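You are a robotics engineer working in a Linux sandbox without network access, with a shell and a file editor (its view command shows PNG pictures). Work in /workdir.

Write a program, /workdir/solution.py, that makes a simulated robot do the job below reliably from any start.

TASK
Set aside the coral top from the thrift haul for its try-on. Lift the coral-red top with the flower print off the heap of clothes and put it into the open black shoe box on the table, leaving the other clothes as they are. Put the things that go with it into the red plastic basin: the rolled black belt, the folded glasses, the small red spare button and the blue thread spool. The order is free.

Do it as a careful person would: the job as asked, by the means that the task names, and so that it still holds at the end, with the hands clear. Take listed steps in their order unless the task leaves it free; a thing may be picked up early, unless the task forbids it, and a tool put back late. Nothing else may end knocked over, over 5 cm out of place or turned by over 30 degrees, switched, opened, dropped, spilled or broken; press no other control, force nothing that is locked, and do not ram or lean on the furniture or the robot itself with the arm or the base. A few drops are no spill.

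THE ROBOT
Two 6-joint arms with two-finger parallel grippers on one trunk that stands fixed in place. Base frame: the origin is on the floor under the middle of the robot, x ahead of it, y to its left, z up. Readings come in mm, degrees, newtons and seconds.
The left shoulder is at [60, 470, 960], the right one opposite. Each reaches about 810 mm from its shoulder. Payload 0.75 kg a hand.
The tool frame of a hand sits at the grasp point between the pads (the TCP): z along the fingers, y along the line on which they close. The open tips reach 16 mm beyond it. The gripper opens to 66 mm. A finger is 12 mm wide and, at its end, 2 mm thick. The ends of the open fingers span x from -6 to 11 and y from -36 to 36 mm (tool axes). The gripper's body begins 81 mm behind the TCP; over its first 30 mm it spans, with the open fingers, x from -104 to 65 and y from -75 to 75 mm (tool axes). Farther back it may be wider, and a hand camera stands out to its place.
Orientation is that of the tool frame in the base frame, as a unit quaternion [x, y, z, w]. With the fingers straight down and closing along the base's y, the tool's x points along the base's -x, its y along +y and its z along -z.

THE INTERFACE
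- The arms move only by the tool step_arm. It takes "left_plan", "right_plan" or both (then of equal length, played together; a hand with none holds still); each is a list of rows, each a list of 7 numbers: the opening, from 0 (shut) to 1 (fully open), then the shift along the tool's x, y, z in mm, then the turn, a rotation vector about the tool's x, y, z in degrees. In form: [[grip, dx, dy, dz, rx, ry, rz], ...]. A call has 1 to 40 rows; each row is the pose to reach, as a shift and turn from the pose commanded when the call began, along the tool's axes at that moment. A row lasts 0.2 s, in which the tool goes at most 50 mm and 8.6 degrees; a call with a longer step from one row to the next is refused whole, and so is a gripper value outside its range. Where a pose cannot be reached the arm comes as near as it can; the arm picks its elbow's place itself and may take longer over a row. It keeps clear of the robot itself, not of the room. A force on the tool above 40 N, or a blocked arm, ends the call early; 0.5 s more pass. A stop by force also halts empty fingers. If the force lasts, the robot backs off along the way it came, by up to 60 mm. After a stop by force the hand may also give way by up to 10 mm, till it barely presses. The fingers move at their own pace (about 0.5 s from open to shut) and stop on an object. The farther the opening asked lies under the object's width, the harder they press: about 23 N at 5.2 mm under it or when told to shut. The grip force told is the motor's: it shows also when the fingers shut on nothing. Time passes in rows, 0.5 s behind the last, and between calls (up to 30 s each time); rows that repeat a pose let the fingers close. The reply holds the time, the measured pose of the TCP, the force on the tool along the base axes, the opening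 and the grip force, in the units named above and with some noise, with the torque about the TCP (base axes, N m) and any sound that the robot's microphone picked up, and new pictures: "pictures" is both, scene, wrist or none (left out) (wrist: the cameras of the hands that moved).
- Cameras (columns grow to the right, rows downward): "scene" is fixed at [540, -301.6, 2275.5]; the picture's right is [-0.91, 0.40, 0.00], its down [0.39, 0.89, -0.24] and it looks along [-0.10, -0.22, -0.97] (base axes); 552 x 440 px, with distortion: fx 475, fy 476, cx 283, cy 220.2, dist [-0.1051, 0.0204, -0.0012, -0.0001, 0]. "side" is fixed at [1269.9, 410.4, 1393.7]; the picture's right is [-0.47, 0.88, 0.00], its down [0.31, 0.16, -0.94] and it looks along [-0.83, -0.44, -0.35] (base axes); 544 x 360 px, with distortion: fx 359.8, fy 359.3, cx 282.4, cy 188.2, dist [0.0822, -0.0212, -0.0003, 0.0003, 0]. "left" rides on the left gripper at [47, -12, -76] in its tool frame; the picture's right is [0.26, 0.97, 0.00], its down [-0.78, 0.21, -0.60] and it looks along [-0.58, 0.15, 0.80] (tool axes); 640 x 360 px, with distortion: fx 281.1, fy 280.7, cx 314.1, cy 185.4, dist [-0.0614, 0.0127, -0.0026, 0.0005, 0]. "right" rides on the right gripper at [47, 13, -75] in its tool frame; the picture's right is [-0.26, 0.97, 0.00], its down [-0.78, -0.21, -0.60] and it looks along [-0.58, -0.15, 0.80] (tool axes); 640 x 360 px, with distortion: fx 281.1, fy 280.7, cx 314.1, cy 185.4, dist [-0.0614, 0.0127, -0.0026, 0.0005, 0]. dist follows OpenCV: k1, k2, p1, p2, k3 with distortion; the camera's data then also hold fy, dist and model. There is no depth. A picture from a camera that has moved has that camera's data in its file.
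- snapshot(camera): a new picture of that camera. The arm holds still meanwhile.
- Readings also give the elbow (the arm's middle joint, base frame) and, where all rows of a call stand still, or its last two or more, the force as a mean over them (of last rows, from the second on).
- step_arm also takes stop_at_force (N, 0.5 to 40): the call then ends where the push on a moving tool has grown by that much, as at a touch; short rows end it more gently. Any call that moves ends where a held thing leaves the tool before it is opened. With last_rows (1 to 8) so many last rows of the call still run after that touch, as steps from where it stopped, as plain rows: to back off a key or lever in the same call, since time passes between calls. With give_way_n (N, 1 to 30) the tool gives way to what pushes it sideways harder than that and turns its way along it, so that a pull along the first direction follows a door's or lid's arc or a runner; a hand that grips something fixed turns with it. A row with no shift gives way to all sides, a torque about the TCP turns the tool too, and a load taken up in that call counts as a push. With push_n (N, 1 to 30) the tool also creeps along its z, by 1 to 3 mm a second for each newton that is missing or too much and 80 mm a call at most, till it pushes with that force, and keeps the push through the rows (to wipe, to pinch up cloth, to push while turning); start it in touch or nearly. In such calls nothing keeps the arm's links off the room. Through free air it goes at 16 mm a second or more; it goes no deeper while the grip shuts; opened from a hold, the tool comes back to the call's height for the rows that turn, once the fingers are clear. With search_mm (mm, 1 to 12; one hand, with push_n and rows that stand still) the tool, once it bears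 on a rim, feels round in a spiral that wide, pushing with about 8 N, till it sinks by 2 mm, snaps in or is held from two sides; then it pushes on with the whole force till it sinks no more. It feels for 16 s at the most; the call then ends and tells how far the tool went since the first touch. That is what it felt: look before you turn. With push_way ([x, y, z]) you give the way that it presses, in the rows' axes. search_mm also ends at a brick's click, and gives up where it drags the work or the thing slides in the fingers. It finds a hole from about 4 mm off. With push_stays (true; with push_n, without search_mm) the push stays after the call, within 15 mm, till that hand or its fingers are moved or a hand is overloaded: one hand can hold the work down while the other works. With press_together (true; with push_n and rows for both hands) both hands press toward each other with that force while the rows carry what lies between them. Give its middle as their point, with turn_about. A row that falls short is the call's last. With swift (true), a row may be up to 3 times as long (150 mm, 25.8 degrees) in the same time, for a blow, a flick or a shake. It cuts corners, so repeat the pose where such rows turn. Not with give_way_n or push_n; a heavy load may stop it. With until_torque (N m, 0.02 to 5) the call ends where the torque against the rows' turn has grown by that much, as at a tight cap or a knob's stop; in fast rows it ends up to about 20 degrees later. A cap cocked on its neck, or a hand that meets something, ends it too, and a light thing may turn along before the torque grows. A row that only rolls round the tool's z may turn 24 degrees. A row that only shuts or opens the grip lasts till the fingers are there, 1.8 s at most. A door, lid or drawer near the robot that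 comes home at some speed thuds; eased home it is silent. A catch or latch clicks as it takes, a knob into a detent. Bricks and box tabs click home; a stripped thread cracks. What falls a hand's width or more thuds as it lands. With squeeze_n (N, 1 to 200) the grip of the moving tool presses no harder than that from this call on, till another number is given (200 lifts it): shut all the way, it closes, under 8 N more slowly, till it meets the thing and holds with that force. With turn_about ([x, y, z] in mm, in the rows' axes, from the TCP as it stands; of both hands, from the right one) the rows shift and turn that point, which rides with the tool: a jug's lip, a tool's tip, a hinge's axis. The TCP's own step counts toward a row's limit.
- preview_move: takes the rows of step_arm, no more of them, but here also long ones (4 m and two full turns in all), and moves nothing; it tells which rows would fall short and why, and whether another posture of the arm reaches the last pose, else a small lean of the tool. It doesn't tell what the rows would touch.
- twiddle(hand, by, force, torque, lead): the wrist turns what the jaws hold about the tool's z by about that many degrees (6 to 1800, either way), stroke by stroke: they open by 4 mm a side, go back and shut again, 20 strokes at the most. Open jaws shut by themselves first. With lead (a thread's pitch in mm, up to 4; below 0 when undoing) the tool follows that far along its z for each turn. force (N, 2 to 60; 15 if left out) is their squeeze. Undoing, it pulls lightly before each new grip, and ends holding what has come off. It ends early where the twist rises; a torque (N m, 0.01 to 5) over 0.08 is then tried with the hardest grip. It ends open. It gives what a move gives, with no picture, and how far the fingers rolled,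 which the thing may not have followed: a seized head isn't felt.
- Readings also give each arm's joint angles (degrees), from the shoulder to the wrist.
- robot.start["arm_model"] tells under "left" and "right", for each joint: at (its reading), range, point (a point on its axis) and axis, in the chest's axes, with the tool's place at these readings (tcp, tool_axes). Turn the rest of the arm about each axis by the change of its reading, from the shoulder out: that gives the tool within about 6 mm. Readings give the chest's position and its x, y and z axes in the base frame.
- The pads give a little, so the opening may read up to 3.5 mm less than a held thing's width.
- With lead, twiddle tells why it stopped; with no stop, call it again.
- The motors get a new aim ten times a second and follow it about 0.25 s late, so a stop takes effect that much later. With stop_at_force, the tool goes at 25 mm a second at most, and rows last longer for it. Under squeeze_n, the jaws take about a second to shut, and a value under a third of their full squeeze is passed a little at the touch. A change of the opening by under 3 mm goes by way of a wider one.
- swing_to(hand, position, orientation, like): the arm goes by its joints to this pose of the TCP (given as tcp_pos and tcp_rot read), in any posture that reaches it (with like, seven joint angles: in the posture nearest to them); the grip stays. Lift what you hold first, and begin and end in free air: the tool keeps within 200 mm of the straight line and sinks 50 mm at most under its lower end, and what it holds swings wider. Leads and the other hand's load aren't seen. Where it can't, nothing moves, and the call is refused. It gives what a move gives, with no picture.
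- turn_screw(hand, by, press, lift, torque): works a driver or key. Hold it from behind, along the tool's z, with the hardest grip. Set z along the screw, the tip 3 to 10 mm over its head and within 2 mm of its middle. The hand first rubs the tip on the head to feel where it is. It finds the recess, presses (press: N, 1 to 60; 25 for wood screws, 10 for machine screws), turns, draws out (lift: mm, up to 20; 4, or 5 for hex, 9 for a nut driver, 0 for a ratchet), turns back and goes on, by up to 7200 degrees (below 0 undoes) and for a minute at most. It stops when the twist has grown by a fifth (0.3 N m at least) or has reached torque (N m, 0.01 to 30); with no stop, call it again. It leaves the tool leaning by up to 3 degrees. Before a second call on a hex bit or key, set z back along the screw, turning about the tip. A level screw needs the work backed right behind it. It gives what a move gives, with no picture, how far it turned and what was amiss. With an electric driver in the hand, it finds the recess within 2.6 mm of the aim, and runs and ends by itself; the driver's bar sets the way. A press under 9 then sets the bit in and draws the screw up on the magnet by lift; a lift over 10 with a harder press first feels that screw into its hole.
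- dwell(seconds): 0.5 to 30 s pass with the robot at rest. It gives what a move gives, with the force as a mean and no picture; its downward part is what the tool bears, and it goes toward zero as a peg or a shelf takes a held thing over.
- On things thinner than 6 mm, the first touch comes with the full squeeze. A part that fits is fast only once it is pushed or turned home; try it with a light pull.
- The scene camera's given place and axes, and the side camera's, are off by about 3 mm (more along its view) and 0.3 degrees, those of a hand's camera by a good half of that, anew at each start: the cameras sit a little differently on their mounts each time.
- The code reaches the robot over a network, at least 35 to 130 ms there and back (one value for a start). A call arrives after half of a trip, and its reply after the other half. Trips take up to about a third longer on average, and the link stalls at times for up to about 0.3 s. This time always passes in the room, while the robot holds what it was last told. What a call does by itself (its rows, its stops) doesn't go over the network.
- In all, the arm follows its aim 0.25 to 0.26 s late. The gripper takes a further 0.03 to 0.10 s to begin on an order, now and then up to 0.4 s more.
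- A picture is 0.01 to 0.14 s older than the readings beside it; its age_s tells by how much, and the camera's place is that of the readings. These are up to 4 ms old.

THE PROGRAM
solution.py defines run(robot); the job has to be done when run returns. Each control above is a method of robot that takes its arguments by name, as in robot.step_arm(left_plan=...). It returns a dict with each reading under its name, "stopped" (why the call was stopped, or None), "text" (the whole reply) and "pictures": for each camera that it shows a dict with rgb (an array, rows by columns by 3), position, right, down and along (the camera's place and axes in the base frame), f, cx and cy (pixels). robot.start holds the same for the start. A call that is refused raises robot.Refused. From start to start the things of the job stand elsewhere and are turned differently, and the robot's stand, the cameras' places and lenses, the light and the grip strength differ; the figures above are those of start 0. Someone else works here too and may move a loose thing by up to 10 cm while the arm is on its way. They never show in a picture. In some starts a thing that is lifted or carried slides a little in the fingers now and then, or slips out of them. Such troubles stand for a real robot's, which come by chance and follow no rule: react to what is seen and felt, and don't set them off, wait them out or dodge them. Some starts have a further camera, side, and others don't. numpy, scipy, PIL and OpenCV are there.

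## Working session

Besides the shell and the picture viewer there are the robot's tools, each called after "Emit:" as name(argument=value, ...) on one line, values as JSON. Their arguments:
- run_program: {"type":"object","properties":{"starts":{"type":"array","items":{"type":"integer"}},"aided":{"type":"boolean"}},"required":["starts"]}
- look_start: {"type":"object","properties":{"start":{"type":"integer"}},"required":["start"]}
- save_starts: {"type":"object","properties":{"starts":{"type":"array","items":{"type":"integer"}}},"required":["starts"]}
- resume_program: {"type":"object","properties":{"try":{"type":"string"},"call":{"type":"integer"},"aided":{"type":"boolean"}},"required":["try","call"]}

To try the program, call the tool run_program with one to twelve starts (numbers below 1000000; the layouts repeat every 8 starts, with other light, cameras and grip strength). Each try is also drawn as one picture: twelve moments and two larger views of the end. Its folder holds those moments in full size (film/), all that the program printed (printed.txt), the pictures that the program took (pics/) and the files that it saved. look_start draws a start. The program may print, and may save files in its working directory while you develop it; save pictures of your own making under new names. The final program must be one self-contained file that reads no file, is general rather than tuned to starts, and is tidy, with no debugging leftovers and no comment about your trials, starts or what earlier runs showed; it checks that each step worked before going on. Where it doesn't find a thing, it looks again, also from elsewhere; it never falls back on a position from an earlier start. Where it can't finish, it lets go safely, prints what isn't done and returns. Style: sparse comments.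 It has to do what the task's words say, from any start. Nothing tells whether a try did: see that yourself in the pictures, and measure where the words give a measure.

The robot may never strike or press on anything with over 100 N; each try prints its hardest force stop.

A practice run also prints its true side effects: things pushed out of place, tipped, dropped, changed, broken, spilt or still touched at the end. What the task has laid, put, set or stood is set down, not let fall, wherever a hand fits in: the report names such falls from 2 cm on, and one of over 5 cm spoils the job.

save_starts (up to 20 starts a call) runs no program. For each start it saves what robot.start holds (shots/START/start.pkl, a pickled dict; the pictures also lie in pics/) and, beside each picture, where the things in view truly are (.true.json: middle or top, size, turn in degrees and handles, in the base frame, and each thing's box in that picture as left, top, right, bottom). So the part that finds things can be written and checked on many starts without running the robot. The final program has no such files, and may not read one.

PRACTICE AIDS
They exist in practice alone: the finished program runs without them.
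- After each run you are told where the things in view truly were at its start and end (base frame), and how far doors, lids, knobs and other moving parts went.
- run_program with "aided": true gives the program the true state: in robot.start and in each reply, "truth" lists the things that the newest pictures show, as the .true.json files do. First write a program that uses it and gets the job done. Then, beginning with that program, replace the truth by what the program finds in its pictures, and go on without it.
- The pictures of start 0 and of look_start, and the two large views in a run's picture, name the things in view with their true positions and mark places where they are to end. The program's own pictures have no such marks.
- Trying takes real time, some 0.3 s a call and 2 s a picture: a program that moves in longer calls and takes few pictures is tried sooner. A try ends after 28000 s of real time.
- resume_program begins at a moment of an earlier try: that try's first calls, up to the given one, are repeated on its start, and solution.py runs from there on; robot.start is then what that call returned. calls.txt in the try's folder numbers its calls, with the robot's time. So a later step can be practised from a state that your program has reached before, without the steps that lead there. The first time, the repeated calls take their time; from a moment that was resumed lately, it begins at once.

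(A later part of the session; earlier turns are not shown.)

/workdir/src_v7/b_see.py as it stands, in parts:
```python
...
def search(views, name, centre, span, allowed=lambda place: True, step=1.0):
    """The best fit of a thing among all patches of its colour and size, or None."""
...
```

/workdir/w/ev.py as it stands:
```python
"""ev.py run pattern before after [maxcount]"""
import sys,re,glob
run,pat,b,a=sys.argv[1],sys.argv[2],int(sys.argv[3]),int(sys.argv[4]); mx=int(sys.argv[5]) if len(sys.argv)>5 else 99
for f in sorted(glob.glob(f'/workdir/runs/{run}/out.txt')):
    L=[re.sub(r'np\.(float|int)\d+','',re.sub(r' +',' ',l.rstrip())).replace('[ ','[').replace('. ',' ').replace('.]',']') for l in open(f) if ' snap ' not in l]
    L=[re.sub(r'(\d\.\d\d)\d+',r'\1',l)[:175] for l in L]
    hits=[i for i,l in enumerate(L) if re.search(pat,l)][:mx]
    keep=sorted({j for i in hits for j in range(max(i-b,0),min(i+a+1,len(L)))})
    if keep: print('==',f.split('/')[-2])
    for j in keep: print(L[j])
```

Emit:
run_program(starts=[60,61,62,63,64,65,66,67,68,69])

```text
start 60: the program ran to its end; ended at 244 s after 127 calls; force stops 0; side effects: none; picture: runs/024_start60/film.png
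truly, at the start (base frame, mm): rolled belt middle [443.0, 727.0, 779.0], turned 94.0 degrees; red plastic basin middle [630.0, 480.0, 798.0], turned -90.0 degrees; folded glasses middle [400.0, 560.0, 781.0], turned 0.0 degrees; button middle [535.0, 629.0, 762.0], turned 142.0 degrees; thread spool middle [641.0, 704.0, 781.0], turned 20.0 degrees; coral print fleece top middle [494.0, -132.0, 850.0], its own corners (two of the hem, then the upper outer ends) [[592.0, 3.0, 842.0], [608.0, -8.0, 830.0], [591.0, -66.0, 851.0], [577.0, -58.0, 853.0]], the middle of its top edge [580.0, -212.0, 816.0], 33% lying open; shoe box middle [441.0, 332.0, 820.0], turned -91.0 degrees; white sleeveless blouse middle [466.0, -179.0, 778.0], its own corners (two of the hem, then the upper outer ends) [[645.0, 10.0, 761.0], [286.0, -31.0, 719.0], [313.0, -44.0, 784.0], [596.0, -19.0, 771.0]], the middle of its top edge [453.0, -56.0, 789.0], 56% lying open; navy vest top middle [456.0, -160.0, 772.0], its own corners (two of the hem, then the upper outer ends) [[274.0, -237.0, 684.0], [593.0, -330.0, 709.0], [557.0, -329.0, 762.0], [283.0, -231.0, 746.0]], the middle of its top edge [422.0, -262.0, 770.0], 58% lying open; taupe knitted tank middle [514.0, -127.0, 804.0], its own corners (two of the hem, then the upper outer ends) [[403.0, -258.0, 780.0], [411.0, -269.0, 794.0], [460.0, -238.0, 804.0], [448.0, -227.0, 807.0]], the middle of its top edge [590.0, -209.0, 823.0], 34% lying open; denim shorts middle [484.0, -105.0, 822.0], its own corners (two of the hem, then the upper outer ends) [[339.0, -230.0, 790.0], [334.0, -226.0, 791.0], [432.0, 26.0, 805.0], [434.0, 26.0, 799.0]], the middle of its top edge [596.0, 20.0, 801.0], 51% lying open; yellow halter top middle [386.0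, -74.0, 792.0], its own corners [[279.0, -43.0, 631.0], [275.0, -84.0, 631.0], [537.0, -214.0, 821.0], [557.0, 29.0, 844.0]], 99% lying open
truly, at the end (base frame, mm): rolled belt middle [612.0, 465.0, 784.0], turned 141.0 degrees; red plastic basin middle [630.0, 479.0, 798.0], turned -90.0 degrees; folded glasses middle [629.0, 472.0, 824.0], turned 30.0 degrees; thread spool middle [641.0, 522.0, 785.0], turned 61.0 degrees; coral print fleece top middle [432.0, 366.0, 806.0], its own corners (two of the hem, then the upper outer ends) [[404.0, 461.0, 802.0], [433.0, 485.0, 766.0], [431.0, 460.0, 785.0], [374.0, 413.0, 777.0]], the middle of its top edge [439.0, 355.0, 769.0], 22% lying open; shoe box middle [441.0, 335.0, 821.0], turned -91.0 degrees; white sleeveless blouse middle [466.0, -180.0, 778.0], its own corners (two of the hem, then the upper outer ends) [[645.0, 10.0, 761.0], [286.0, -32.0, 719.0], [312.0, -44.0, 784.0], [596.0, -20.0, 771.0]], the middle of its top edge [453.0, -56.0, 790.0], 56% lying open; navy vest top middle [456.0, -160.0, 772.0], its own corners (two of the hem, then the upper outer ends) [[274.0, -236.0, 684.0], [593.0, -329.0, 708.0], [557.0, -330.0, 762.0], [283.0, -231.0, 746.0]], the middle of its top edge [422.0, -262.0, 770.0], 58% lying open; taupe knitted tank middle [515.0, -129.0, 806.0], its own corners (two of the hem, then the upper outer ends) [[403.0, -260.0, 780.0], [411.0, -271.0, 794.0], [461.0, -240.0, 805.0], [449.0, -229.0, 808.0]], the middle of its top edge [588.0, -211.0, 826.0], 33% lying open; denim shorts middle [484.0, -107.0, 824.0], its own corners (two of the hem, then the upper outer ends) [[338.0, -231.0, 790.0], [334.0, -227.0, 791.0], [432.0, 24.0, 807.0], [433.0, 24.0, 801.0]], the middle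 of its top edge [595.0, 19.0, 802.0], 51% lying open; yellow halter top middle [383.0, -75.0, 793.0], its own corners [[280.0, -43.0, 630.0], [275.0, -84.0, 631.0], [536.0, -206.0, 825.0], [550.0, 29.0, 849.0]], 97% lying open
Done.

start 61: the program ran to its end; ended at 311 s after 147 calls; force stops 0; side effects: none; picture: runs/024_start61/film.png
truly, at the start (base frame, mm): rolled belt middle [670.0, -415.0, 779.0], turned -133.0 degrees; red plastic basin middle [573.0, -743.0, 798.0], turned -135.0 degrees; folded glasses middle [463.0, -460.0, 781.0], turned -148.0 degrees; button middle [523.0, -615.0, 762.0], turned -93.0 degrees; thread spool middle [640.0, -568.0, 781.0], turned 60.0 degrees; coral print fleece top middle [44.0, -1079.0, 850.0], its own corners (two of the hem, then the upper outer ends) [[209.0, -1053.0, 842.0], [213.0, -1072.0, 830.0], [159.0, -1101.0, 851.0], [155.0, -1085.0, 853.0]], the middle of its top edge [48.0, -1196.0, 816.0], 33% lying open; shoe box middle [335.0, -714.0, 820.0], turned -136.0 degrees
truly, at the end (base frame, mm): rolled belt middle [551.0, -749.0, 784.0], turned 114.0 degrees; red plastic basin middle [572.0, -743.0, 798.0], turned -135.0 degrees; folded glasses middle [569.0, -750.0, 823.0], turned 141.0 degrees; button middle [606.0, -764.0, 766.0], turned 6.0 degrees; thread spool middle [585.0, -700.0, 785.0], turned 151.0 degrees; coral print fleece top middle [329.0, -722.0, 801.0], its own corners (two of the hem, then the upper outer ends) [[482.0, -693.0, 767.0], [447.0, -690.0, 767.0], [408.0, -698.0, 769.0], [394.0, -681.0, 768.0]], the middle of its top edge [296.0, -746.0, 770.0], 25% lying open; shoe box middle [337.0, -712.0, 821.0], turned -136.0 degrees
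Done.

start 62: the program ran to its end; ended at 293 s after 143 calls; force stops 0; side effects: none; picture: runs/024_start62/film.png
truly, at the start (base frame, mm): rolled belt middle [498.0, 774.0, 779.0], turned -178.0 degrees; red plastic basin middle [630.0, 480.0, 798.0], turned -90.0 degrees; folded glasses middle [392.0, 561.0, 781.0], turned -2.0 degrees; button middle [584.0, 600.0, 762.0], turned 169.0 degrees; thread spool middle [594.0, 744.0, 781.0], turned 68.0 degrees; coral print fleece top middle [494.0, -132.0, 850.0], its own corners (two of the hem, then the upper outer ends) [[592.0, 3.0, 842.0], [608.0, -8.0, 830.0], [591.0, -66.0, 851.0], [577.0, -58.0, 853.0]], the middle of its top edge [580.0, -212.0, 816.0], 33% lying open; shoe box middle [441.0, 332.0, 820.0], turned -91.0 degrees; white sleeveless blouse middle [466.0, -179.0, 778.0], its own corners (two of the hem, then the upper outer ends) [[645.0, 10.0, 761.0], [286.0, -31.0, 719.0], [313.0, -44.0, 784.0], [596.0, -19.0, 771.0]], the middle of its top edge [453.0, -56.0, 789.0], 56% lying open; navy vest top middle [456.0, -160.0, 772.0], its own corners (two of the hem, then the upper outer ends) [[274.0, -237.0, 684.0], [593.0, -330.0, 709.0], [557.0, -329.0, 762.0], [283.0, -231.0, 746.0]], the middle of its top edge [422.0, -262.0, 770.0], 58% lying open; taupe knitted tank middle [514.0, -127.0, 804.0], its own corners (two of the hem, then the upper outer ends) [[403.0, -258.0, 780.0], [411.0, -269.0, 794.0], [460.0, -238.0, 804.0], [448.0, -227.0, 807.0]], the middle of its top edge [590.0, -209.0, 823.0], 34% lying open; denim shorts middle [484.0, -105.0, 822.0], its own corners (two of the hem, then the upper outer ends) [[339.0, -230.0, 790.0], [334.0, -226.0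, 791.0], [432.0, 26.0, 805.0], [434.0, 26.0, 799.0]], the middle of its top edge [596.0, 20.0, 801.0], 51% lying open; yellow halter top middle [386.0, -74.0, 792.0], its own corners [[279.0, -43.0, 631.0], [275.0, -84.0, 631.0], [537.0, -214.0, 821.0], [557.0, 29.0, 844.0]], 99% lying open
truly, at the end (base frame, mm): rolled belt middle [646.0, 492.0, 783.0], turned -39.0 degrees; red plastic basin middle [630.0, 480.0, 798.0], turned -90.0 degrees; folded glasses middle [629.0, 483.0, 821.0], turned 11.0 degrees; button middle [652.0, 447.0, 766.0], turned -171.0 degrees; thread spool middle [606.0, 439.0, 785.0], turned -85.0 degrees; coral print fleece top middle [438.0, 340.0, 810.0], its own corners (two of the hem, then the upper outer ends) [[432.0, 431.0, 768.0], [437.0, 437.0, 768.0], [433.0, 426.0, 778.0], [367.0, 397.0, 790.0]], the middle of its top edge [445.0, 310.0, 772.0], 21% lying open; shoe box middle [440.0, 335.0, 823.0], turned -92.0 degrees; white sleeveless blouse middle [467.0, -180.0, 778.0], its own corners (two of the hem, then the upper outer ends) [[645.0, 10.0, 761.0], [286.0, -32.0, 719.0], [314.0, -46.0, 785.0], [596.0, -19.0, 771.0]], the middle of its top edge [454.0, -57.0, 789.0], 56% lying open; navy vest top middle [456.0, -160.0, 772.0], its own corners (two of the hem, then the upper outer ends) [[274.0, -236.0, 683.0], [593.0, -329.0, 708.0], [557.0, -330.0, 762.0], [283.0, -231.0, 745.0]], the middle of its top edge [422.0, -262.0, 769.0], 58% lying open; taupe knitted tank middle [517.0, -129.0, 805.0], its own corners (two of the hem, then the upper outer ends) [[406.0, -260.0, 780.0], [414.0, -271.0, 793.0], [464.0, -240.0, 805.0], [452.0, -230.0, 808.0]], the middle of its top edge [591.0, -211.0, 826.0], 36% lying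 open; denim shorts middle [486.0, -107.0, 824.0], its own corners (two of the hem, then the upper outer ends) [[342.0, -232.0, 789.0], [337.0, -228.0, 791.0], [432.0, 23.0, 807.0], [433.0, 23.0, 802.0]], the middle of its top edge [595.0, 19.0, 801.0], 50% lying open; yellow halter top middle [385.0, -76.0, 794.0], its own corners [[280.0, -41.0, 633.0], [275.0, -85.0, 634.0], [540.0, -209.0, 823.0], [552.0, 28.0, 848.0]], 97% lying open
spool: it is not in the fingers
Done.

start 63: the program ran to its end; ended at 683 s after 349 calls; force stops 0; side effects: button was dropped, not set down; button was let fall 20 cm into its place; picture: runs/024_start63/film.png
truly, at the start (base frame, mm): rolled belt middle [582.0, -432.0, 779.0], turned -24.0 degrees; red plastic basin middle [573.0, -743.0, 798.0], turned -135.0 degrees; folded glasses middle [460.0, -530.0, 781.0], turned 136.0 degrees; button middle [655.0, -637.0, 762.0], turned 33.0 degrees; thread spool middle [664.0, -520.0, 781.0], turned 166.0 degrees; coral print fleece top middle [44.0, -1079.0, 850.0], its own corners (two of the hem, then the upper outer ends) [[209.0, -1053.0, 842.0], [213.0, -1072.0, 830.0], [159.0, -1101.0, 851.0], [155.0, -1085.0, 853.0]], the middle of its top edge [48.0, -1196.0, 816.0], 33% lying open; shoe box middle [334.0, -714.0, 820.0], turned -136.0 degrees
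truly, at the end (base frame, mm): rolled belt middle [589.0, -739.0, 783.0], turned -86.0 degrees; red plastic basin middle [575.0, -742.0, 798.0], turned -135.0 degrees; folded glasses middle [577.0, -737.0, 821.0], turned 150.0 degrees; button middle [440.0, -626.0, 766.0], turned 76.0 degrees; thread spool middle [546.0, -779.0, 785.0], turned 67.0 degrees; coral print fleece top middle [325.0, -733.0, 801.0], its own corners (two of the hem, then the upper outer ends) [[447.0, -716.0, 767.0], [432.0, -690.0, 767.0], [394.0, -703.0, 773.0], [382.0, -692.0, 775.0]], the middle of its top edge [298.0, -760.0, 770.0], 25% lying open; shoe box middle [337.0, -714.0, 820.0], turned -136.0 degrees
button: the fingers do not feel it
button: stopped in row 20 (right hand): the held thing left the tool; the commanded pose is now the measured one
button: it is nowhere to be seen
button: it is nowhere to be seen
button: it is nowhere to be seen
button: it is nowhere to be seen
button: it is nowhere to be seen
button: it is nowhere to be seen
button: it is nowhere to be seen
Not done: the button into the basin.

start 64: the program ran to its end; ended at 258 s after 132 calls; force stops 0; side effects: none; picture: runs/024_start64/film.png
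truly, at the start (base frame, mm): rolled belt middle [618.0, -369.0, 779.0], turned -38.0 degrees; red plastic basin middle [573.0, -743.0, 798.0], turned -135.0 degrees; folded glasses middle [542.0, -523.0, 781.0], turned -128.0 degrees; button middle [659.0, -653.0, 762.0], turned 99.0 degrees; thread spool middle [674.0, -583.0, 781.0], turned -72.0 degrees; coral print fleece top middle [44.0, -1079.0, 850.0], its own corners (two of the hem, then the upper outer ends) [[209.0, -1053.0, 842.0], [213.0, -1072.0, 830.0], [159.0, -1101.0, 851.0], [155.0, -1085.0, 853.0]], the middle of its top edge [48.0, -1196.0, 816.0], 33% lying open; shoe box middle [334.0, -714.0, 820.0], turned -136.0 degrees
truly, at the end (base frame, mm): rolled belt middle [549.0, -749.0, 783.0], turned 110.0 degrees; red plastic basin middle [571.0, -745.0, 798.0], turned -136.0 degrees; folded glasses middle [567.0, -751.0, 821.0], turned 161.0 degrees; button middle [610.0, -745.0, 766.0], turned -165.0 degrees; thread spool middle [582.0, -700.0, 785.0], turned 18.0 degrees; coral print fleece top middle [324.0, -731.0, 801.0], its own corners (two of the hem, then the upper outer ends) [[469.0, -696.0, 770.0], [436.0, -697.0, 768.0], [396.0, -712.0, 775.0], [388.0, -701.0, 772.0]], the middle of its top edge [278.0, -772.0, 772.0], 24% lying open; shoe box middle [338.0, -712.0, 822.0], turned -136.0 degrees
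Done.

start 65: the program ran to its end; ended at 266 s after 130 calls; force stops 0; side effects: none; picture: runs/024_start65/film.png
truly, at the start (base frame, mm): rolled belt middle [451.0, 739.0, 779.0], turned 119.0 degrees; red plastic basin middle [630.0, 480.0, 798.0], turned -90.0 degrees; folded glasses middle [400.0, 560.0, 781.0], turned 0.0 degrees; button middle [433.0, 640.0, 762.0], turned 0.0 degrees; thread spool middle [685.0, 719.0, 781.0], turned -166.0 degrees; coral print fleece top middle [494.0, -132.0, 850.0], its own corners (two of the hem, then the upper outer ends) [[592.0, 3.0, 842.0], [608.0, -8.0, 830.0], [591.0, -66.0, 851.0], [577.0, -58.0, 853.0]], the middle of its top edge [580.0, -212.0, 816.0], 33% lying open; shoe box middle [441.0, 332.0, 820.0], turned -91.0 degrees; white sleeveless blouse middle [466.0, -179.0, 778.0], its own corners (two of the hem, then the upper outer ends) [[645.0, 10.0, 761.0], [286.0, -31.0, 719.0], [313.0, -44.0, 784.0], [596.0, -19.0, 771.0]], the middle of its top edge [453.0, -56.0, 789.0], 56% lying open; navy vest top middle [456.0, -160.0, 772.0], its own corners (two of the hem, then the upper outer ends) [[274.0, -237.0, 684.0], [593.0, -330.0, 709.0], [557.0, -329.0, 762.0], [283.0, -231.0, 746.0]], the middle of its top edge [422.0, -262.0, 770.0], 58% lying open; taupe knitted tank middle [514.0, -127.0, 804.0], its own corners (two of the hem, then the upper outer ends) [[403.0, -258.0, 780.0], [411.0, -269.0, 794.0], [460.0, -238.0, 804.0], [448.0, -227.0, 807.0]], the middle of its top edge [590.0, -209.0, 823.0], 34% lying open; denim shorts middle [484.0, -105.0, 822.0], its own corners (two of the hem, then the upper outer ends) [[339.0, -230.0, 790.0], [334.0, -226.0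, 791.0], [432.0, 26.0, 805.0], [434.0, 26.0, 799.0]], the middle of its top edge [596.0, 20.0, 801.0], 51% lying open; yellow halter top middle [386.0, -74.0, 792.0], its own corners [[279.0, -43.0, 631.0], [275.0, -84.0, 631.0], [537.0, -214.0, 821.0], [557.0, 29.0, 844.0]], 99% lying open
truly, at the end (base frame, mm): rolled belt middle [647.0, 466.0, 785.0], turned 42.0 degrees; red plastic basin middle [631.0, 479.0, 798.0], turned -90.0 degrees; folded glasses middle [630.0, 474.0, 825.0], turned 11.0 degrees; button middle [661.0, 455.0, 766.0], turned -70.0 degrees; thread spool middle [643.0, 523.0, 785.0], turned -106.0 degrees; coral print fleece top middle [454.0, 365.0, 804.0], its own corners (two of the hem, then the upper outer ends) [[530.0, 483.0, 861.0], [475.0, 483.0, 766.0], [434.0, 462.0, 781.0], [401.0, 420.0, 810.0]], the middle of its top edge [452.0, 324.0, 769.0], 23% lying open; shoe box middle [442.0, 334.0, 820.0], turned -91.0 degrees; white sleeveless blouse middle [466.0, -180.0, 778.0], its own corners (two of the hem, then the upper outer ends) [[645.0, 10.0, 761.0], [286.0, -31.0, 719.0], [312.0, -44.0, 784.0], [596.0, -20.0, 771.0]], the middle of its top edge [453.0, -56.0, 789.0], 56% lying open; navy vest top middle [456.0, -160.0, 772.0], its own corners (two of the hem, then the upper outer ends) [[274.0, -236.0, 683.0], [593.0, -329.0, 708.0], [557.0, -330.0, 762.0], [283.0, -230.0, 746.0]], the middle of its top edge [422.0, -262.0, 770.0], 58% lying open; taupe knitted tank middle [515.0, -128.0, 806.0], its own corners (two of the hem, then the upper outer ends) [[403.0, -259.0, 780.0], [411.0, -270.0, 794.0], [460.0, -239.0, 805.0], [449.0, -229.0, 808.0]], the middle of its top edge [588.0, -211.0, 826.0], 33% lying open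; denim shorts middle [484.0, -107.0, 824.0], its own corners (two of the hem, then the upper outer ends) [[338.0, -230.0, 790.0], [333.0, -226.0, 791.0], [432.0, 25.0, 807.0], [433.0, 24.0, 801.0]], the middle of its top edge [595.0, 19.0, 802.0], 51% lying open; yellow halter top middle [384.0, -75.0, 793.0], its own corners [[280.0, -42.0, 631.0], [275.0, -85.0, 631.0], [536.0, -213.0, 824.0], [554.0, 27.0, 846.0]], 98% lying open
Done.

start 66: the program ran to its end; ended at 267 s after 133 calls; force stops 0; side effects: none; picture: runs/024_start66/film.png
truly, at the start (base frame, mm): rolled belt middle [403.0, 705.0, 779.0], turned -155.0 degrees; red plastic basin middle [580.0, 430.0, 798.0], turned -90.0 degrees; folded glasses middle [350.0, 510.0, 781.0], turned 0.0 degrees; button middle [543.0, 608.0, 762.0], turned -79.0 degrees; thread spool middle [592.0, 606.0, 781.0], turned -99.0 degrees; coral print fleece top middle [444.0, -182.0, 850.0], its own corners (two of the hem, then the upper outer ends) [[542.0, -47.0, 842.0], [558.0, -58.0, 830.0], [541.0, -116.0, 851.0], [527.0, -108.0, 853.0]], the middle of its top edge [530.0, -262.0, 816.0], 33% lying open; shoe box middle [391.0, 282.0, 820.0], turned -91.0 degrees; white sleeveless blouse middle [416.0, -229.0, 778.0], its own corners (two of the hem, then the upper outer ends) [[595.0, -40.0, 761.0], [236.0, -81.0, 719.0], [263.0, -94.0, 784.0], [546.0, -69.0, 771.0]], the middle of its top edge [403.0, -106.0, 789.0], 56% lying open; navy vest top middle [406.0, -210.0, 772.0], its own corners (two of the hem, then the upper outer ends) [[224.0, -287.0, 684.0], [543.0, -380.0, 709.0], [507.0, -379.0, 762.0], [233.0, -281.0, 746.0]], the middle of its top edge [372.0, -312.0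, 770.0], 58% lying open; taupe knitted tank middle [464.0, -177.0, 804.0], its own corners (two of the hem, then the upper outer ends) [[353.0, -308.0, 780.0], [361.0, -319.0, 794.0], [410.0, -288.0, 804.0], [398.0, -277.0, 807.0]], the middle of its top edge [540.0, -259.0, 823.0], 34% lying open; denim shorts middle [434.0, -155.0, 822.0], its own corners (two of the hem, then the upper outer ends) [[289.0, -280.0, 790.0], [284.0, -276.0, 791.0], [382.0, -24.0, 805.0], [384.0, -24.0, 799.0]], the middle of its top edge [546.0, -30.0, 801.0], 51% lying open; yellow halter top middle [336.0, -124.0, 792.0], its own corners [[229.0, -93.0, 631.0], [225.0, -134.0, 631.0], [487.0, -264.0, 821.0], [507.0, -21.0, 844.0]], 99% lying open
truly, at the end (base frame, mm): rolled belt middle [565.0, 451.0, 783.0], turned -152.0 degrees; red plastic basin middle [579.0, 435.0, 798.0], turned -91.0 degrees; folded glasses middle [574.0, 435.0, 822.0], turned -30.0 degrees; button middle [610.0, 409.0, 766.0], turned -110.0 degrees; thread spool middle [572.0, 387.0, 785.0], turned -29.0 degrees; coral print fleece top middle [388.0, 294.0, 804.0], its own corners (two of the hem, then the upper outer ends) [[434.0, 413.0, 767.0], [441.0, 409.0, 767.0], [414.0, 381.0, 775.0], [302.0, 357.0, 777.0]], the middle of its top edge [403.0, 252.0, 769.0], 24% lying open; shoe box middle [391.0, 283.0, 821.0], turned -91.0 degrees; white sleeveless blouse middle [416.0, -230.0, 778.0], its own corners (two of the hem, then the upper outer ends) [[595.0, -40.0, 761.0], [236.0, -82.0, 719.0], [262.0, -94.0, 784.0], [546.0, -70.0, 771.0]], the middle of its top edge [403.0, -106.0, 789.0], 56% lying open; navy vest top middle [406.0, -210.0, 772.0], its own corners (two of the hem, then the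 upper outer ends) [[224.0, -286.0, 684.0], [543.0, -379.0, 708.0], [507.0, -380.0, 762.0], [233.0, -281.0, 746.0]], the middle of its top edge [372.0, -312.0, 770.0], 58% lying open; taupe knitted tank middle [465.0, -179.0, 806.0], its own corners (two of the hem, then the upper outer ends) [[353.0, -309.0, 780.0], [361.0, -321.0, 794.0], [411.0, -289.0, 805.0], [399.0, -279.0, 808.0]], the middle of its top edge [537.0, -261.0, 827.0], 33% lying open; denim shorts middle [434.0, -157.0, 824.0], its own corners (two of the hem, then the upper outer ends) [[289.0, -281.0, 790.0], [284.0, -277.0, 791.0], [382.0, -26.0, 807.0], [383.0, -26.0, 801.0]], the middle of its top edge [545.0, -31.0, 802.0], 51% lying open; yellow halter top middle [335.0, -126.0, 793.0], its own corners [[230.0, -93.0, 631.0], [225.0, -134.0, 631.0], [486.0, -263.0, 824.0], [504.0, -23.0, 846.0]], 97% lying open
Done.

start 67: the program ran to its end; ended at 237 s after 123 calls; force stops 0; side effects: none; picture: runs/024_start67/film.png
truly, at the start (base frame, mm): rolled belt middle [418.0, 770.0, 779.0], turned 33.0 degrees; red plastic basin middle [672.0, 644.0, 798.0], turned -45.0 degrees; folded glasses middle [378.0, 612.0, 781.0], turned -66.0 degrees; button middle [540.0, 591.0, 762.0], turned 20.0 degrees; thread spool middle [610.0, 820.0, 781.0], turned 63.0 degrees; coral print fleece top middle [1008.0, 114.0, 850.0], its own corners (two of the hem, then the upper outer ends) [[982.0, 280.0, 842.0], [1001.0, 283.0, 830.0], [1030.0, 230.0, 851.0], [1015.0, 226.0, 853.0]], the middle of its top edge [1125.0, 119.0, 816.0], 33% lying open; shoe box middle [643.0, 405.0, 820.0], turned -46.0 degrees
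truly, at the end (base frame, mm): rolled belt middle [681.0, 655.0, 784.0], turned -37.0 degrees; red plastic basin middle [672.0, 642.0, 798.0], turned -47.0 degrees; folded glasses middle [669.0, 650.0, 823.0], turned 2.0 degrees; button middle [710.0, 641.0, 766.0], turned 41.0 degrees; thread spool middle [680.0, 598.0, 785.0], turned -31.0 degrees; coral print fleece top middle [1008.0, 114.0, 850.0], its own corners (two of the hem, then the upper outer ends) [[982.0, 280.0, 842.0], [1001.0, 283.0, 830.0], [1030.0, 230.0, 851.0], [1015.0, 226.0, 853.0]], the middle of its top edge [1125.0, 119.0, 816.0], 33% lying open; shoe box middle [642.0, 405.0, 820.0], turned -46.0 degrees
spool: it is not in the fingers
the top lies 54 mm beyond the reach of the arm
Not done: the top into the box.

start 68: the program ran to its end; ended at 263 s after 130 calls; force stops 0; side effects: none; picture: runs/024_start68/film.png
truly, at the start (base frame, mm): rolled belt middle [443.0, 727.0, 779.0], turned 94.0 degrees; red plastic basin middle [630.0, 480.0, 798.0], turned -90.0 degrees; folded glasses middle [400.0, 560.0, 781.0], turned 0.0 degrees; button middle [535.0, 629.0, 762.0], turned 142.0 degrees; thread spool middle [641.0, 704.0, 781.0], turned 20.0 degrees; coral print fleece top middle [494.0, -132.0, 850.0], its own corners (two of the hem, then the upper outer ends) [[592.0, 3.0, 842.0], [608.0, -8.0, 830.0], [591.0, -66.0, 851.0], [577.0, -58.0, 853.0]], the middle of its top edge [580.0, -212.0, 816.0], 33% lying open; shoe box middle [441.0, 332.0, 820.0], turned -91.0 degrees; white sleeveless blouse middle [466.0, -179.0, 778.0], its own corners (two of the hem, then the upper outer ends) [[645.0, 10.0, 761.0], [286.0, -31.0, 719.0],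 [313.0, -44.0, 784.0], [596.0, -19.0, 771.0]], the middle of its top edge [453.0, -56.0, 789.0], 56% lying open; navy vest top middle [456.0, -160.0, 772.0], its own corners (two of the hem, then the upper outer ends) [[274.0, -237.0, 684.0], [593.0, -330.0, 709.0], [557.0, -329.0, 762.0], [283.0, -231.0, 746.0]], the middle of its top edge [422.0, -262.0, 770.0], 58% lying open; taupe knitted tank middle [514.0, -127.0, 804.0], its own corners (two of the hem, then the upper outer ends) [[403.0, -258.0, 780.0], [411.0, -269.0, 794.0], [460.0, -238.0, 804.0], [448.0, -227.0, 807.0]], the middle of its top edge [590.0, -209.0, 823.0], 34% lying open; denim shorts middle [484.0, -105.0, 822.0], its own corners (two of the hem, then the upper outer ends) [[339.0, -230.0, 790.0], [334.0, -226.0, 791.0], [432.0, 26.0, 805.0], [434.0, 26.0, 799.0]], the middle of its top edge [596.0, 20.0, 801.0], 51% lying open; yellow halter top middle [386.0, -74.0, 792.0], its own corners [[279.0, -43.0, 631.0], [275.0, -84.0, 631.0], [537.0, -214.0, 821.0], [557.0, 29.0, 844.0]], 99% lying open
truly, at the end (base frame, mm): rolled belt middle [644.0, 462.0, 785.0], turned 29.0 degrees; red plastic basin middle [629.0, 479.0, 798.0], turned -90.0 degrees; folded glasses middle [629.0, 466.0, 823.0], turned 11.0 degrees; button middle [651.0, 445.0, 766.0], turned 88.0 degrees; thread spool middle [643.0, 522.0, 785.0], turned 90.0 degrees; coral print fleece top middle [438.0, 352.0, 805.0], its own corners (two of the hem, then the upper outer ends) [[468.0, 479.0, 793.0], [467.0, 471.0, 766.0], [452.0, 456.0, 777.0], [361.0, 400.0, 816.0]], the middle of its top edge [443.0, 339.0, 769.0], 23% lying open; shoe box middle [441.0, 333.0, 820.0], turned -91.0 degrees; white sleeveless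 blouse middle [466.0, -180.0, 778.0], its own corners (two of the hem, then the upper outer ends) [[645.0, 10.0, 761.0], [286.0, -31.0, 719.0], [312.0, -44.0, 784.0], [596.0, -19.0, 771.0]], the middle of its top edge [453.0, -56.0, 789.0], 56% lying open; navy vest top middle [456.0, -160.0, 772.0], its own corners (two of the hem, then the upper outer ends) [[274.0, -236.0, 684.0], [593.0, -329.0, 708.0], [557.0, -330.0, 762.0], [283.0, -231.0, 746.0]], the middle of its top edge [422.0, -262.0, 770.0], 58% lying open; taupe knitted tank middle [515.0, -128.0, 806.0], its own corners (two of the hem, then the upper outer ends) [[403.0, -259.0, 780.0], [411.0, -270.0, 794.0], [461.0, -239.0, 805.0], [449.0, -229.0, 808.0]], the middle of its top edge [587.0, -211.0, 827.0], 33% lying open; denim shorts middle [484.0, -107.0, 824.0], its own corners (two of the hem, then the upper outer ends) [[339.0, -230.0, 790.0], [334.0, -227.0, 791.0], [432.0, 25.0, 807.0], [433.0, 24.0, 801.0]], the middle of its top edge [595.0, 19.0, 802.0], 51% lying open; yellow halter top middle [385.0, -76.0, 793.0], its own corners [[280.0, -42.0, 631.0], [275.0, -84.0, 631.0], [536.0, -215.0, 824.0], [554.0, 26.0, 846.0]], 98% lying open
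Done.

start 69: the program ran to its end; ended at 286 s after 135 calls; force stops 0; side effects: none; picture: runs/024_start69/film.png
truly, at the start (base frame, mm): rolled belt middle [670.0, -415.0, 779.0], turned -133.0 degrees; red plastic basin middle [573.0, -743.0, 798.0], turned -135.0 degrees; folded glasses middle [463.0, -460.0, 781.0], turned -148.0 degrees; button middle [523.0, -615.0, 762.0], turned -93.0 degrees; thread spool middle [640.0, -568.0, 781.0], turned 60.0 degrees; coral print fleece top middle [44.0, -1079.0, 850.0], its own corners (two of the hem, then the upper outer ends) [[209.0, -1053.0, 842.0], [213.0, -1072.0, 830.0], [159.0, -1101.0, 851.0], [155.0, -1085.0, 853.0]], the middle of its top edge [48.0, -1196.0, 816.0], 33% lying open; shoe box middle [335.0, -714.0, 820.0], turned -136.0 degrees
truly, at the end (base frame, mm): rolled belt middle [554.0, -753.0, 784.0], turned 131.0 degrees; red plastic basin middle [572.0, -744.0, 798.0], turned -135.0 degrees; folded glasses middle [566.0, -753.0, 823.0], turned 156.0 degrees; thread spool middle [582.0, -699.0, 785.0], turned 130.0 degrees; coral print fleece top middle [337.0, -729.0, 797.0], its own corners (two of the hem, then the upper outer ends) [[488.0, -677.0, 766.0], [433.0, -673.0, 767.0], [401.0, -701.0, 774.0], [392.0, -685.0, 772.0]], the middle of its top edge [284.0, -759.0, 769.0], 24% lying open; shoe box middle [337.0, -714.0, 820.0], turned -136.0 degrees
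Done.
```

```bash
cd /workdir; ls runs/024_start63 | head; sed -n 1,75p runs/024_start63/calls.txt | cut -c1-260
```

```text
calls.txt
film
film.png
pics
printed.txt
solution.py
1 0.1 s snapshot
2 4.0 s step_arm
3 5.8 s step_arm
4 7.6 s step_arm
5 9.4 s step_arm
6 9.4 s snapshot
7 12.5 s step_arm
8 15.5 s step_arm
9 17.7 s step_arm
10 20.1 s step_arm
11 22.9 s step_arm
12 55.7 s step_arm
13 57.4 s step_arm
14 57.5 s snapshot
15 63.0 s step_arm
16 64.2 s step_arm
17 65.4 s step_arm
18 66.4 s step_arm
19 67.6 s step_arm
20 68.6 s step_arm
21 69.6 s step_arm
22 71.6 s step_arm
23 72.6 s step_arm
24 73.6 s step_arm
25 74.7 s step_arm
26 76.6 s step_arm
27 77.6 s step_arm
28 78.6 s step_arm
29 81.6 s step_arm
30 82.5 s swing_to
31 83.5 s step_arm
32 88.4 s step_arm
33 90.7 s step_arm
34 90.8 s snapshot
35 95.0 s step_arm
36 96.2 s step_arm
37 97.4 s step_arm
38 98.4 s step_arm
39 99.4 s step_arm
40 100.3 s step_arm
41 102.5 s step_arm
42 103.5 s step_arm
43 104.5 s step_arm
44 105.5 s step_arm
45 107.2 s step_arm
46 108.0 s step_arm
47 109.8 s step_arm
48 113.7 s step_arm
49 114.6 s swing_to
50 117.0 s step_arm
51 117.0 s snapshot
52 117.1 s snapshot
53 122.3 s step_arm
54 124.6 s step_arm
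55 124.7 s snapshot
56 128.9 s step_arm
57 129.0 s snapshot
58 129.1 s snapshot
59 133.8 s step_arm
60 134.9 s step_arm
61 136.1 s step_arm
62 136.9 s swing_to
63 137.9 s step_arm
64 140.6 s step_arm
65 143.4 s step_arm
66 143.5 s snapshot
67 146.2 s step_arm
68 147.7 s step_arm
69 149.7 s step_arm
70 151.5 s step_arm
71 153.3 s step_arm
72 155.2 s step_arm
73 156.8 s step_arm
74 158.8 s step_arm
75 160.8 s step_arm
```

View /workdir/runs/024_start63/film.png

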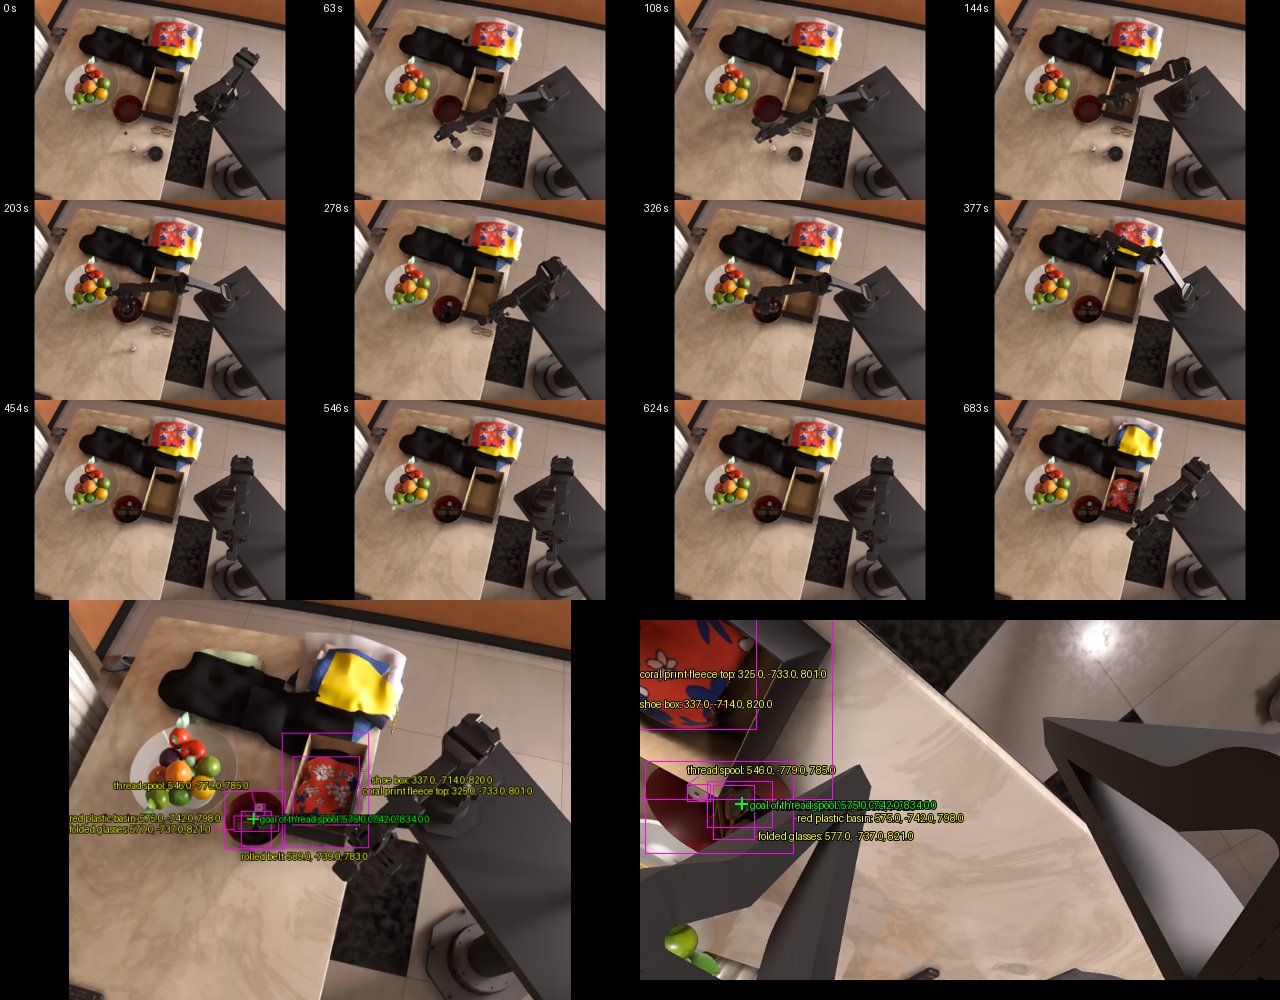

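```bash
cd /workdir && ls runs/024_start63/pics | grep png | head -40 | tr '\n' ' '; echo; grep -c 'basin anew' runs/02[0-3]_start*/out.txt | grep -v ':0'; grep -h -B1 'basin anew' runs/01[89]_start*/out.txt runs/02[0-3]_start*/out.txt | grep 'basin anew' | cut -c1-100; python3 w/ev.py '02[0-3]_start*' 'basin anew' 5 0 12 | grep -v '#' | cut -c1-120
```

```text
000_left.png 000_right.png 000_scene.png 000_side.png 001_scene.png 002_right.png 003_right.png 005_right.png 006_right.png 007_scene.png 008_right.png 009_right.png 011_right.png 012_right.png 013_right.png 015_right.png 017_right.png 018_scene.png 019_right.png 040_right.png 042_right.png 043_scene.png 044_right.png 064_right.png 065_scene.png 066_right.png 067_right.png 069_scene.png 071_right.png 072_scene.png 073_right.png 079_right.png 080_right.png 082_scene.png 084_right.png 085_right.png 086_right.png 088_right.png 090_right.png 091_right.png 
runs/021_start40/out.txt:2
runs/021_start42/out.txt:1
runs/021_start45/out.txt:2
runs/021_start50/out.txt:1
runs/022_start40/out.txt:2
runs/023_start128/out.txt:1
basin anew [-0.  -0.8  0. ] 0.69246596 1.2366412
basin anew [-0.  -0.5  0. ] 0.69858617 1.2362409
basin anew [-1.6 -8.8  0. ] 0.5915325 2.1910877
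basin anew [-3.7  3.9  0. ] 0.5711149 2.2171226
basin anew [-0.7 -0.1  0. ] 0.65072525 0.9170568
basin anew [-0.6 -0.1  0. ] 0.66462106 0.90032375
basin anew [-0.6  0.5  0. ] 0.55290854 2.1877267
basin anew [-3.3  2.8  0. ] 0.5334069 2.1821523
basin anew [-1.9  7.3  0. ] 0.6260184 2.1734426
basin anew [-0.9 -2.4  0. ] 0.68826777 1.4168591
basin anew [-0.9 -2.6  0. ] 0.69437575 1.3952932
basin anew [-1.6  8.3  0. ] 0.66496086 2.1166782
basin anew [-0.7  0.7  0. ] 0.54435784 2.2032285
basin anew [-0.5  0.6  0. ] 0.54144895 2.1863613
basin anew [-0.2  0.6  0. ] 0.5292744 2.200447
== 021_start40
box still [-1.9 -3 0 ] 0.39 1.26
basin still [6.5 -1.6 0 ] 0.49 1.31
basin anew [-0.6 0.5 0 ] 0.55 2.18
box still [-1.1 -0.5 0 ] 0.30 1.14
basin still [-2.8 5.7 0 ] 0.47 0.86
basin anew [-3.3 2.8 0 ] 0.53 2.18
== 021_start42
box still [-0.2 -0.1 0 ] 0.45 2.0
basin still [-1 6.8 0 ] 0.68 1.14
basin anew [-1.9 7.3 0 ] 0.62 2.17
== 021_start45
box still [1.2 -0.6 0 ] 0.43 1.36
basin still [0.2 -10.7 0 ] 0.69 0.61
basin anew [-0.9 -2.4 0 ] 0.68 1.41
box still [1 -0.4 0 ] 0.42 1.36
basin still [0.8 -12 0 ] 0.69 0.58
basin anew [-0.9 -2.6 0 ] 0.69 1.39
== 021_start50
box still [0.2 -0.6 0 ] 0.39 2.0
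basin still [-1 8.5 0 ] 0.72 0.97
basin anew [-1.6 8.3 0 ] 0.66 2.11
== 022_start40
box still [-1.9 -3.1 0 ] 0.38 1.25
basin still [6.1 -1.3 0 ] 0.50 1.31
basin anew [-0.7 0.7 0 ] 0.54 2.20
box still [-2.3 -2.9 0 ] 0.39 1.26
basin still [6.1 -1.3 0 ] 0.49 1.32
basin anew [-0.5 0.6 0 ] 0.54 2.18
== 023_start128
box still [-0.1 -1.9 0 ] 0.52 1.26
basin still [5.8 -2.4 0 ] 0.56 1.34
basin anew [-0.2 0.6 0 ] 0.52 2.20
```

```bash
cd /workdir && python3 - <<'EOF'
import cv2,numpy as np
d='runs/024_start63/pics/'
ims=[cv2.resize(cv2.imread(d+f),(533,300) if 'right' in f else (376,300)) for f in ('019_right.png','044_right.png','064_right.png','066_right.png','067_right.png','071_right.png','065_scene.png','069_scene.png','072_scene.png')]
row3=np.hstack(ims[6:]); row3=np.pad(row3,((0,0),(0,1599-row3.shape[1]),(0,0)))
cv2.imwrite('w/s63.png',np.vstack([np.hstack(ims[:3]),np.hstack(ims[3:6]),row3]))
EOF
```

```text
(no output)
```

View /workdir/w/s63.png

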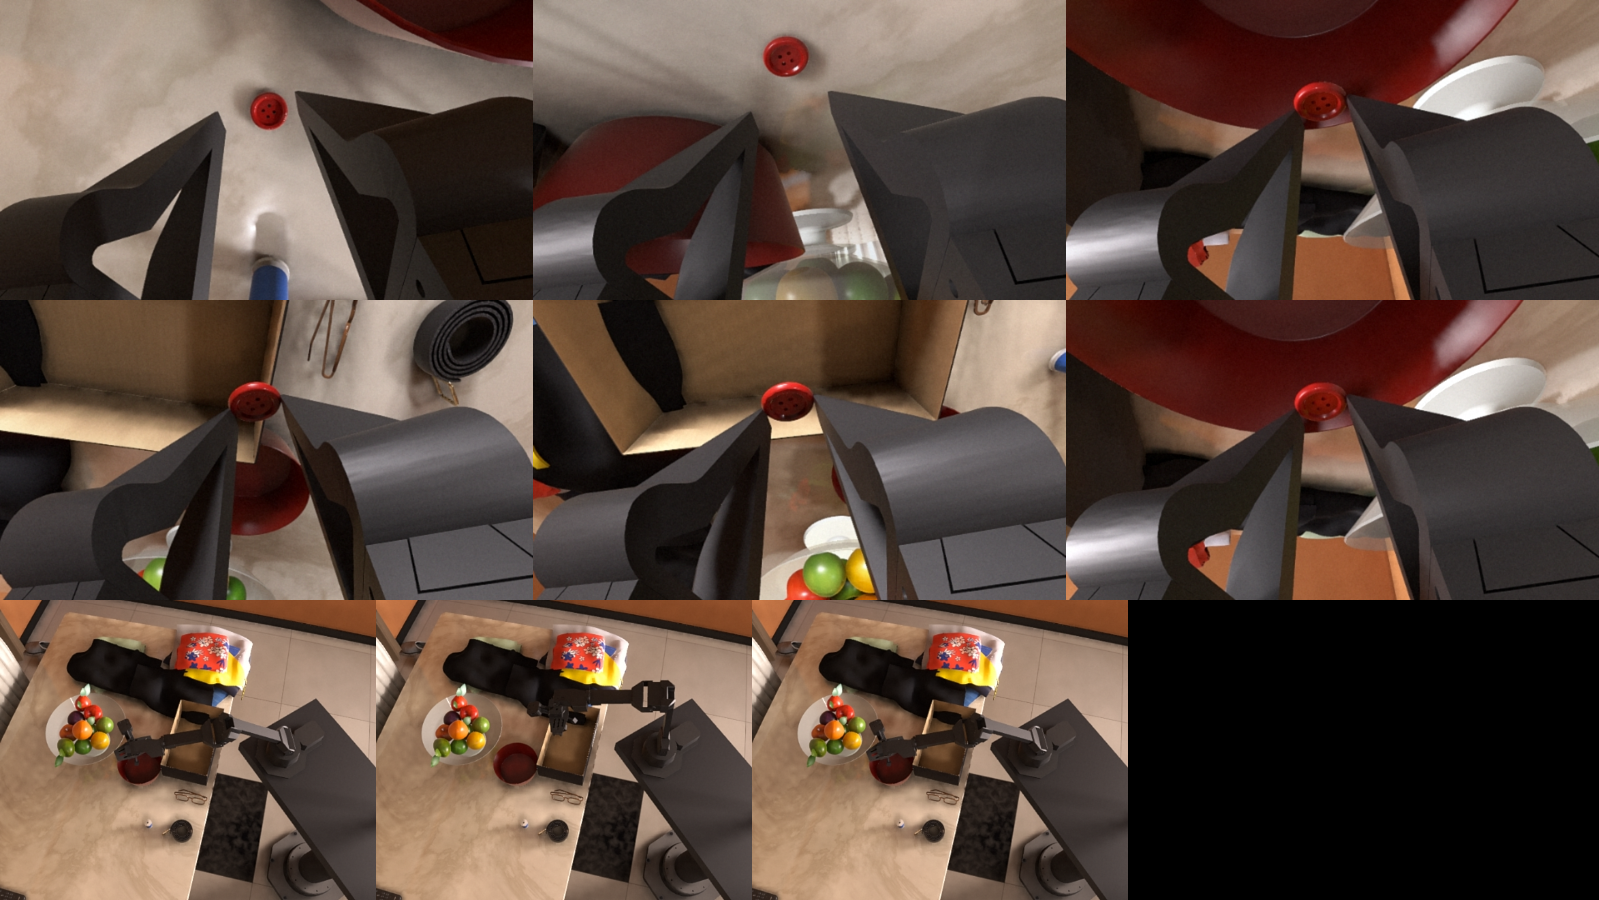

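```bash
cd /workdir; python3 - <<'EOF'
import glob,re,numpy as np
rows=[]
for f in sorted(glob.glob('runs/01[89]_start*/out.txt')+glob.glob('runs/02[0-3]_start*/out.txt')):
    L=open(f).read().split('\n'); name=None
    for i,l in enumerate(L):
        if l.startswith('plan '): name=l.split()[1]
        if l.startswith('basin still') and re.search(r'snap (left|right)',L[i-3]) and 'snap scene' in L[i-2]:
            v=[float(x) for x in re.findall(r'-?\d+\.?\d*',l)]
            rows.append((f[5:-8],name,np.hypot(v[0],v[1]),v[3],v[4]))
a=np.array([r[2:] for r in rows]); print(len(a)); print('shift pct',np.percentile(a[:,0],[50,90,97,100]).round(1),'score',np.percentile(a[:,1],[0,3,10,50]).round(2),'seen',np.percentile(a[:,2],[0,3,10,50]).round(2))
for r in rows:
    if r[2]>6 or r[3]<0.42: print(r[0],r[1],'%.1f %.2f %.2f'%r[2:])
EOF
grep -l dragged runs/0*/out.txt | tr '\n' ' '; python3 w/ev.py '021_start4[12]' 'dragged' 9 2 2 | cut -c1-150
```

```text
117
shift pct [ 2.6  5.7  9.8 12. ] score [0.31 0.35 0.45 0.62] seen [0.24 0.28 0.37 0.55]
018_start13 spool 9.6 0.35 0.24
018_start13 spool 9.2 0.36 0.24
018_start14 belt 6.2 0.40 0.25
018_start15 glasses 6.3 0.68 0.56
019_start13 spool 5.7 0.31 0.35
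019_start27 belt 10.0 0.45 0.49
019_start27 belt 10.3 0.46 0.50
021_start37 belt 2.6 0.32 0.28
021_start37 glasses 9.0 0.51 0.54
021_start45 belt 10.7 0.69 0.61
021_start45 belt 12.0 0.69 0.59
021_start45 glasses 6.7 0.48 0.79
021_start47 belt 0.9 0.37 0.32
021_start50 belt 2.6 0.32 0.29
runs/017_start7/out.txt runs/018_start15/out.txt runs/021_start39/out.txt runs/021_start47/out.txt 
```

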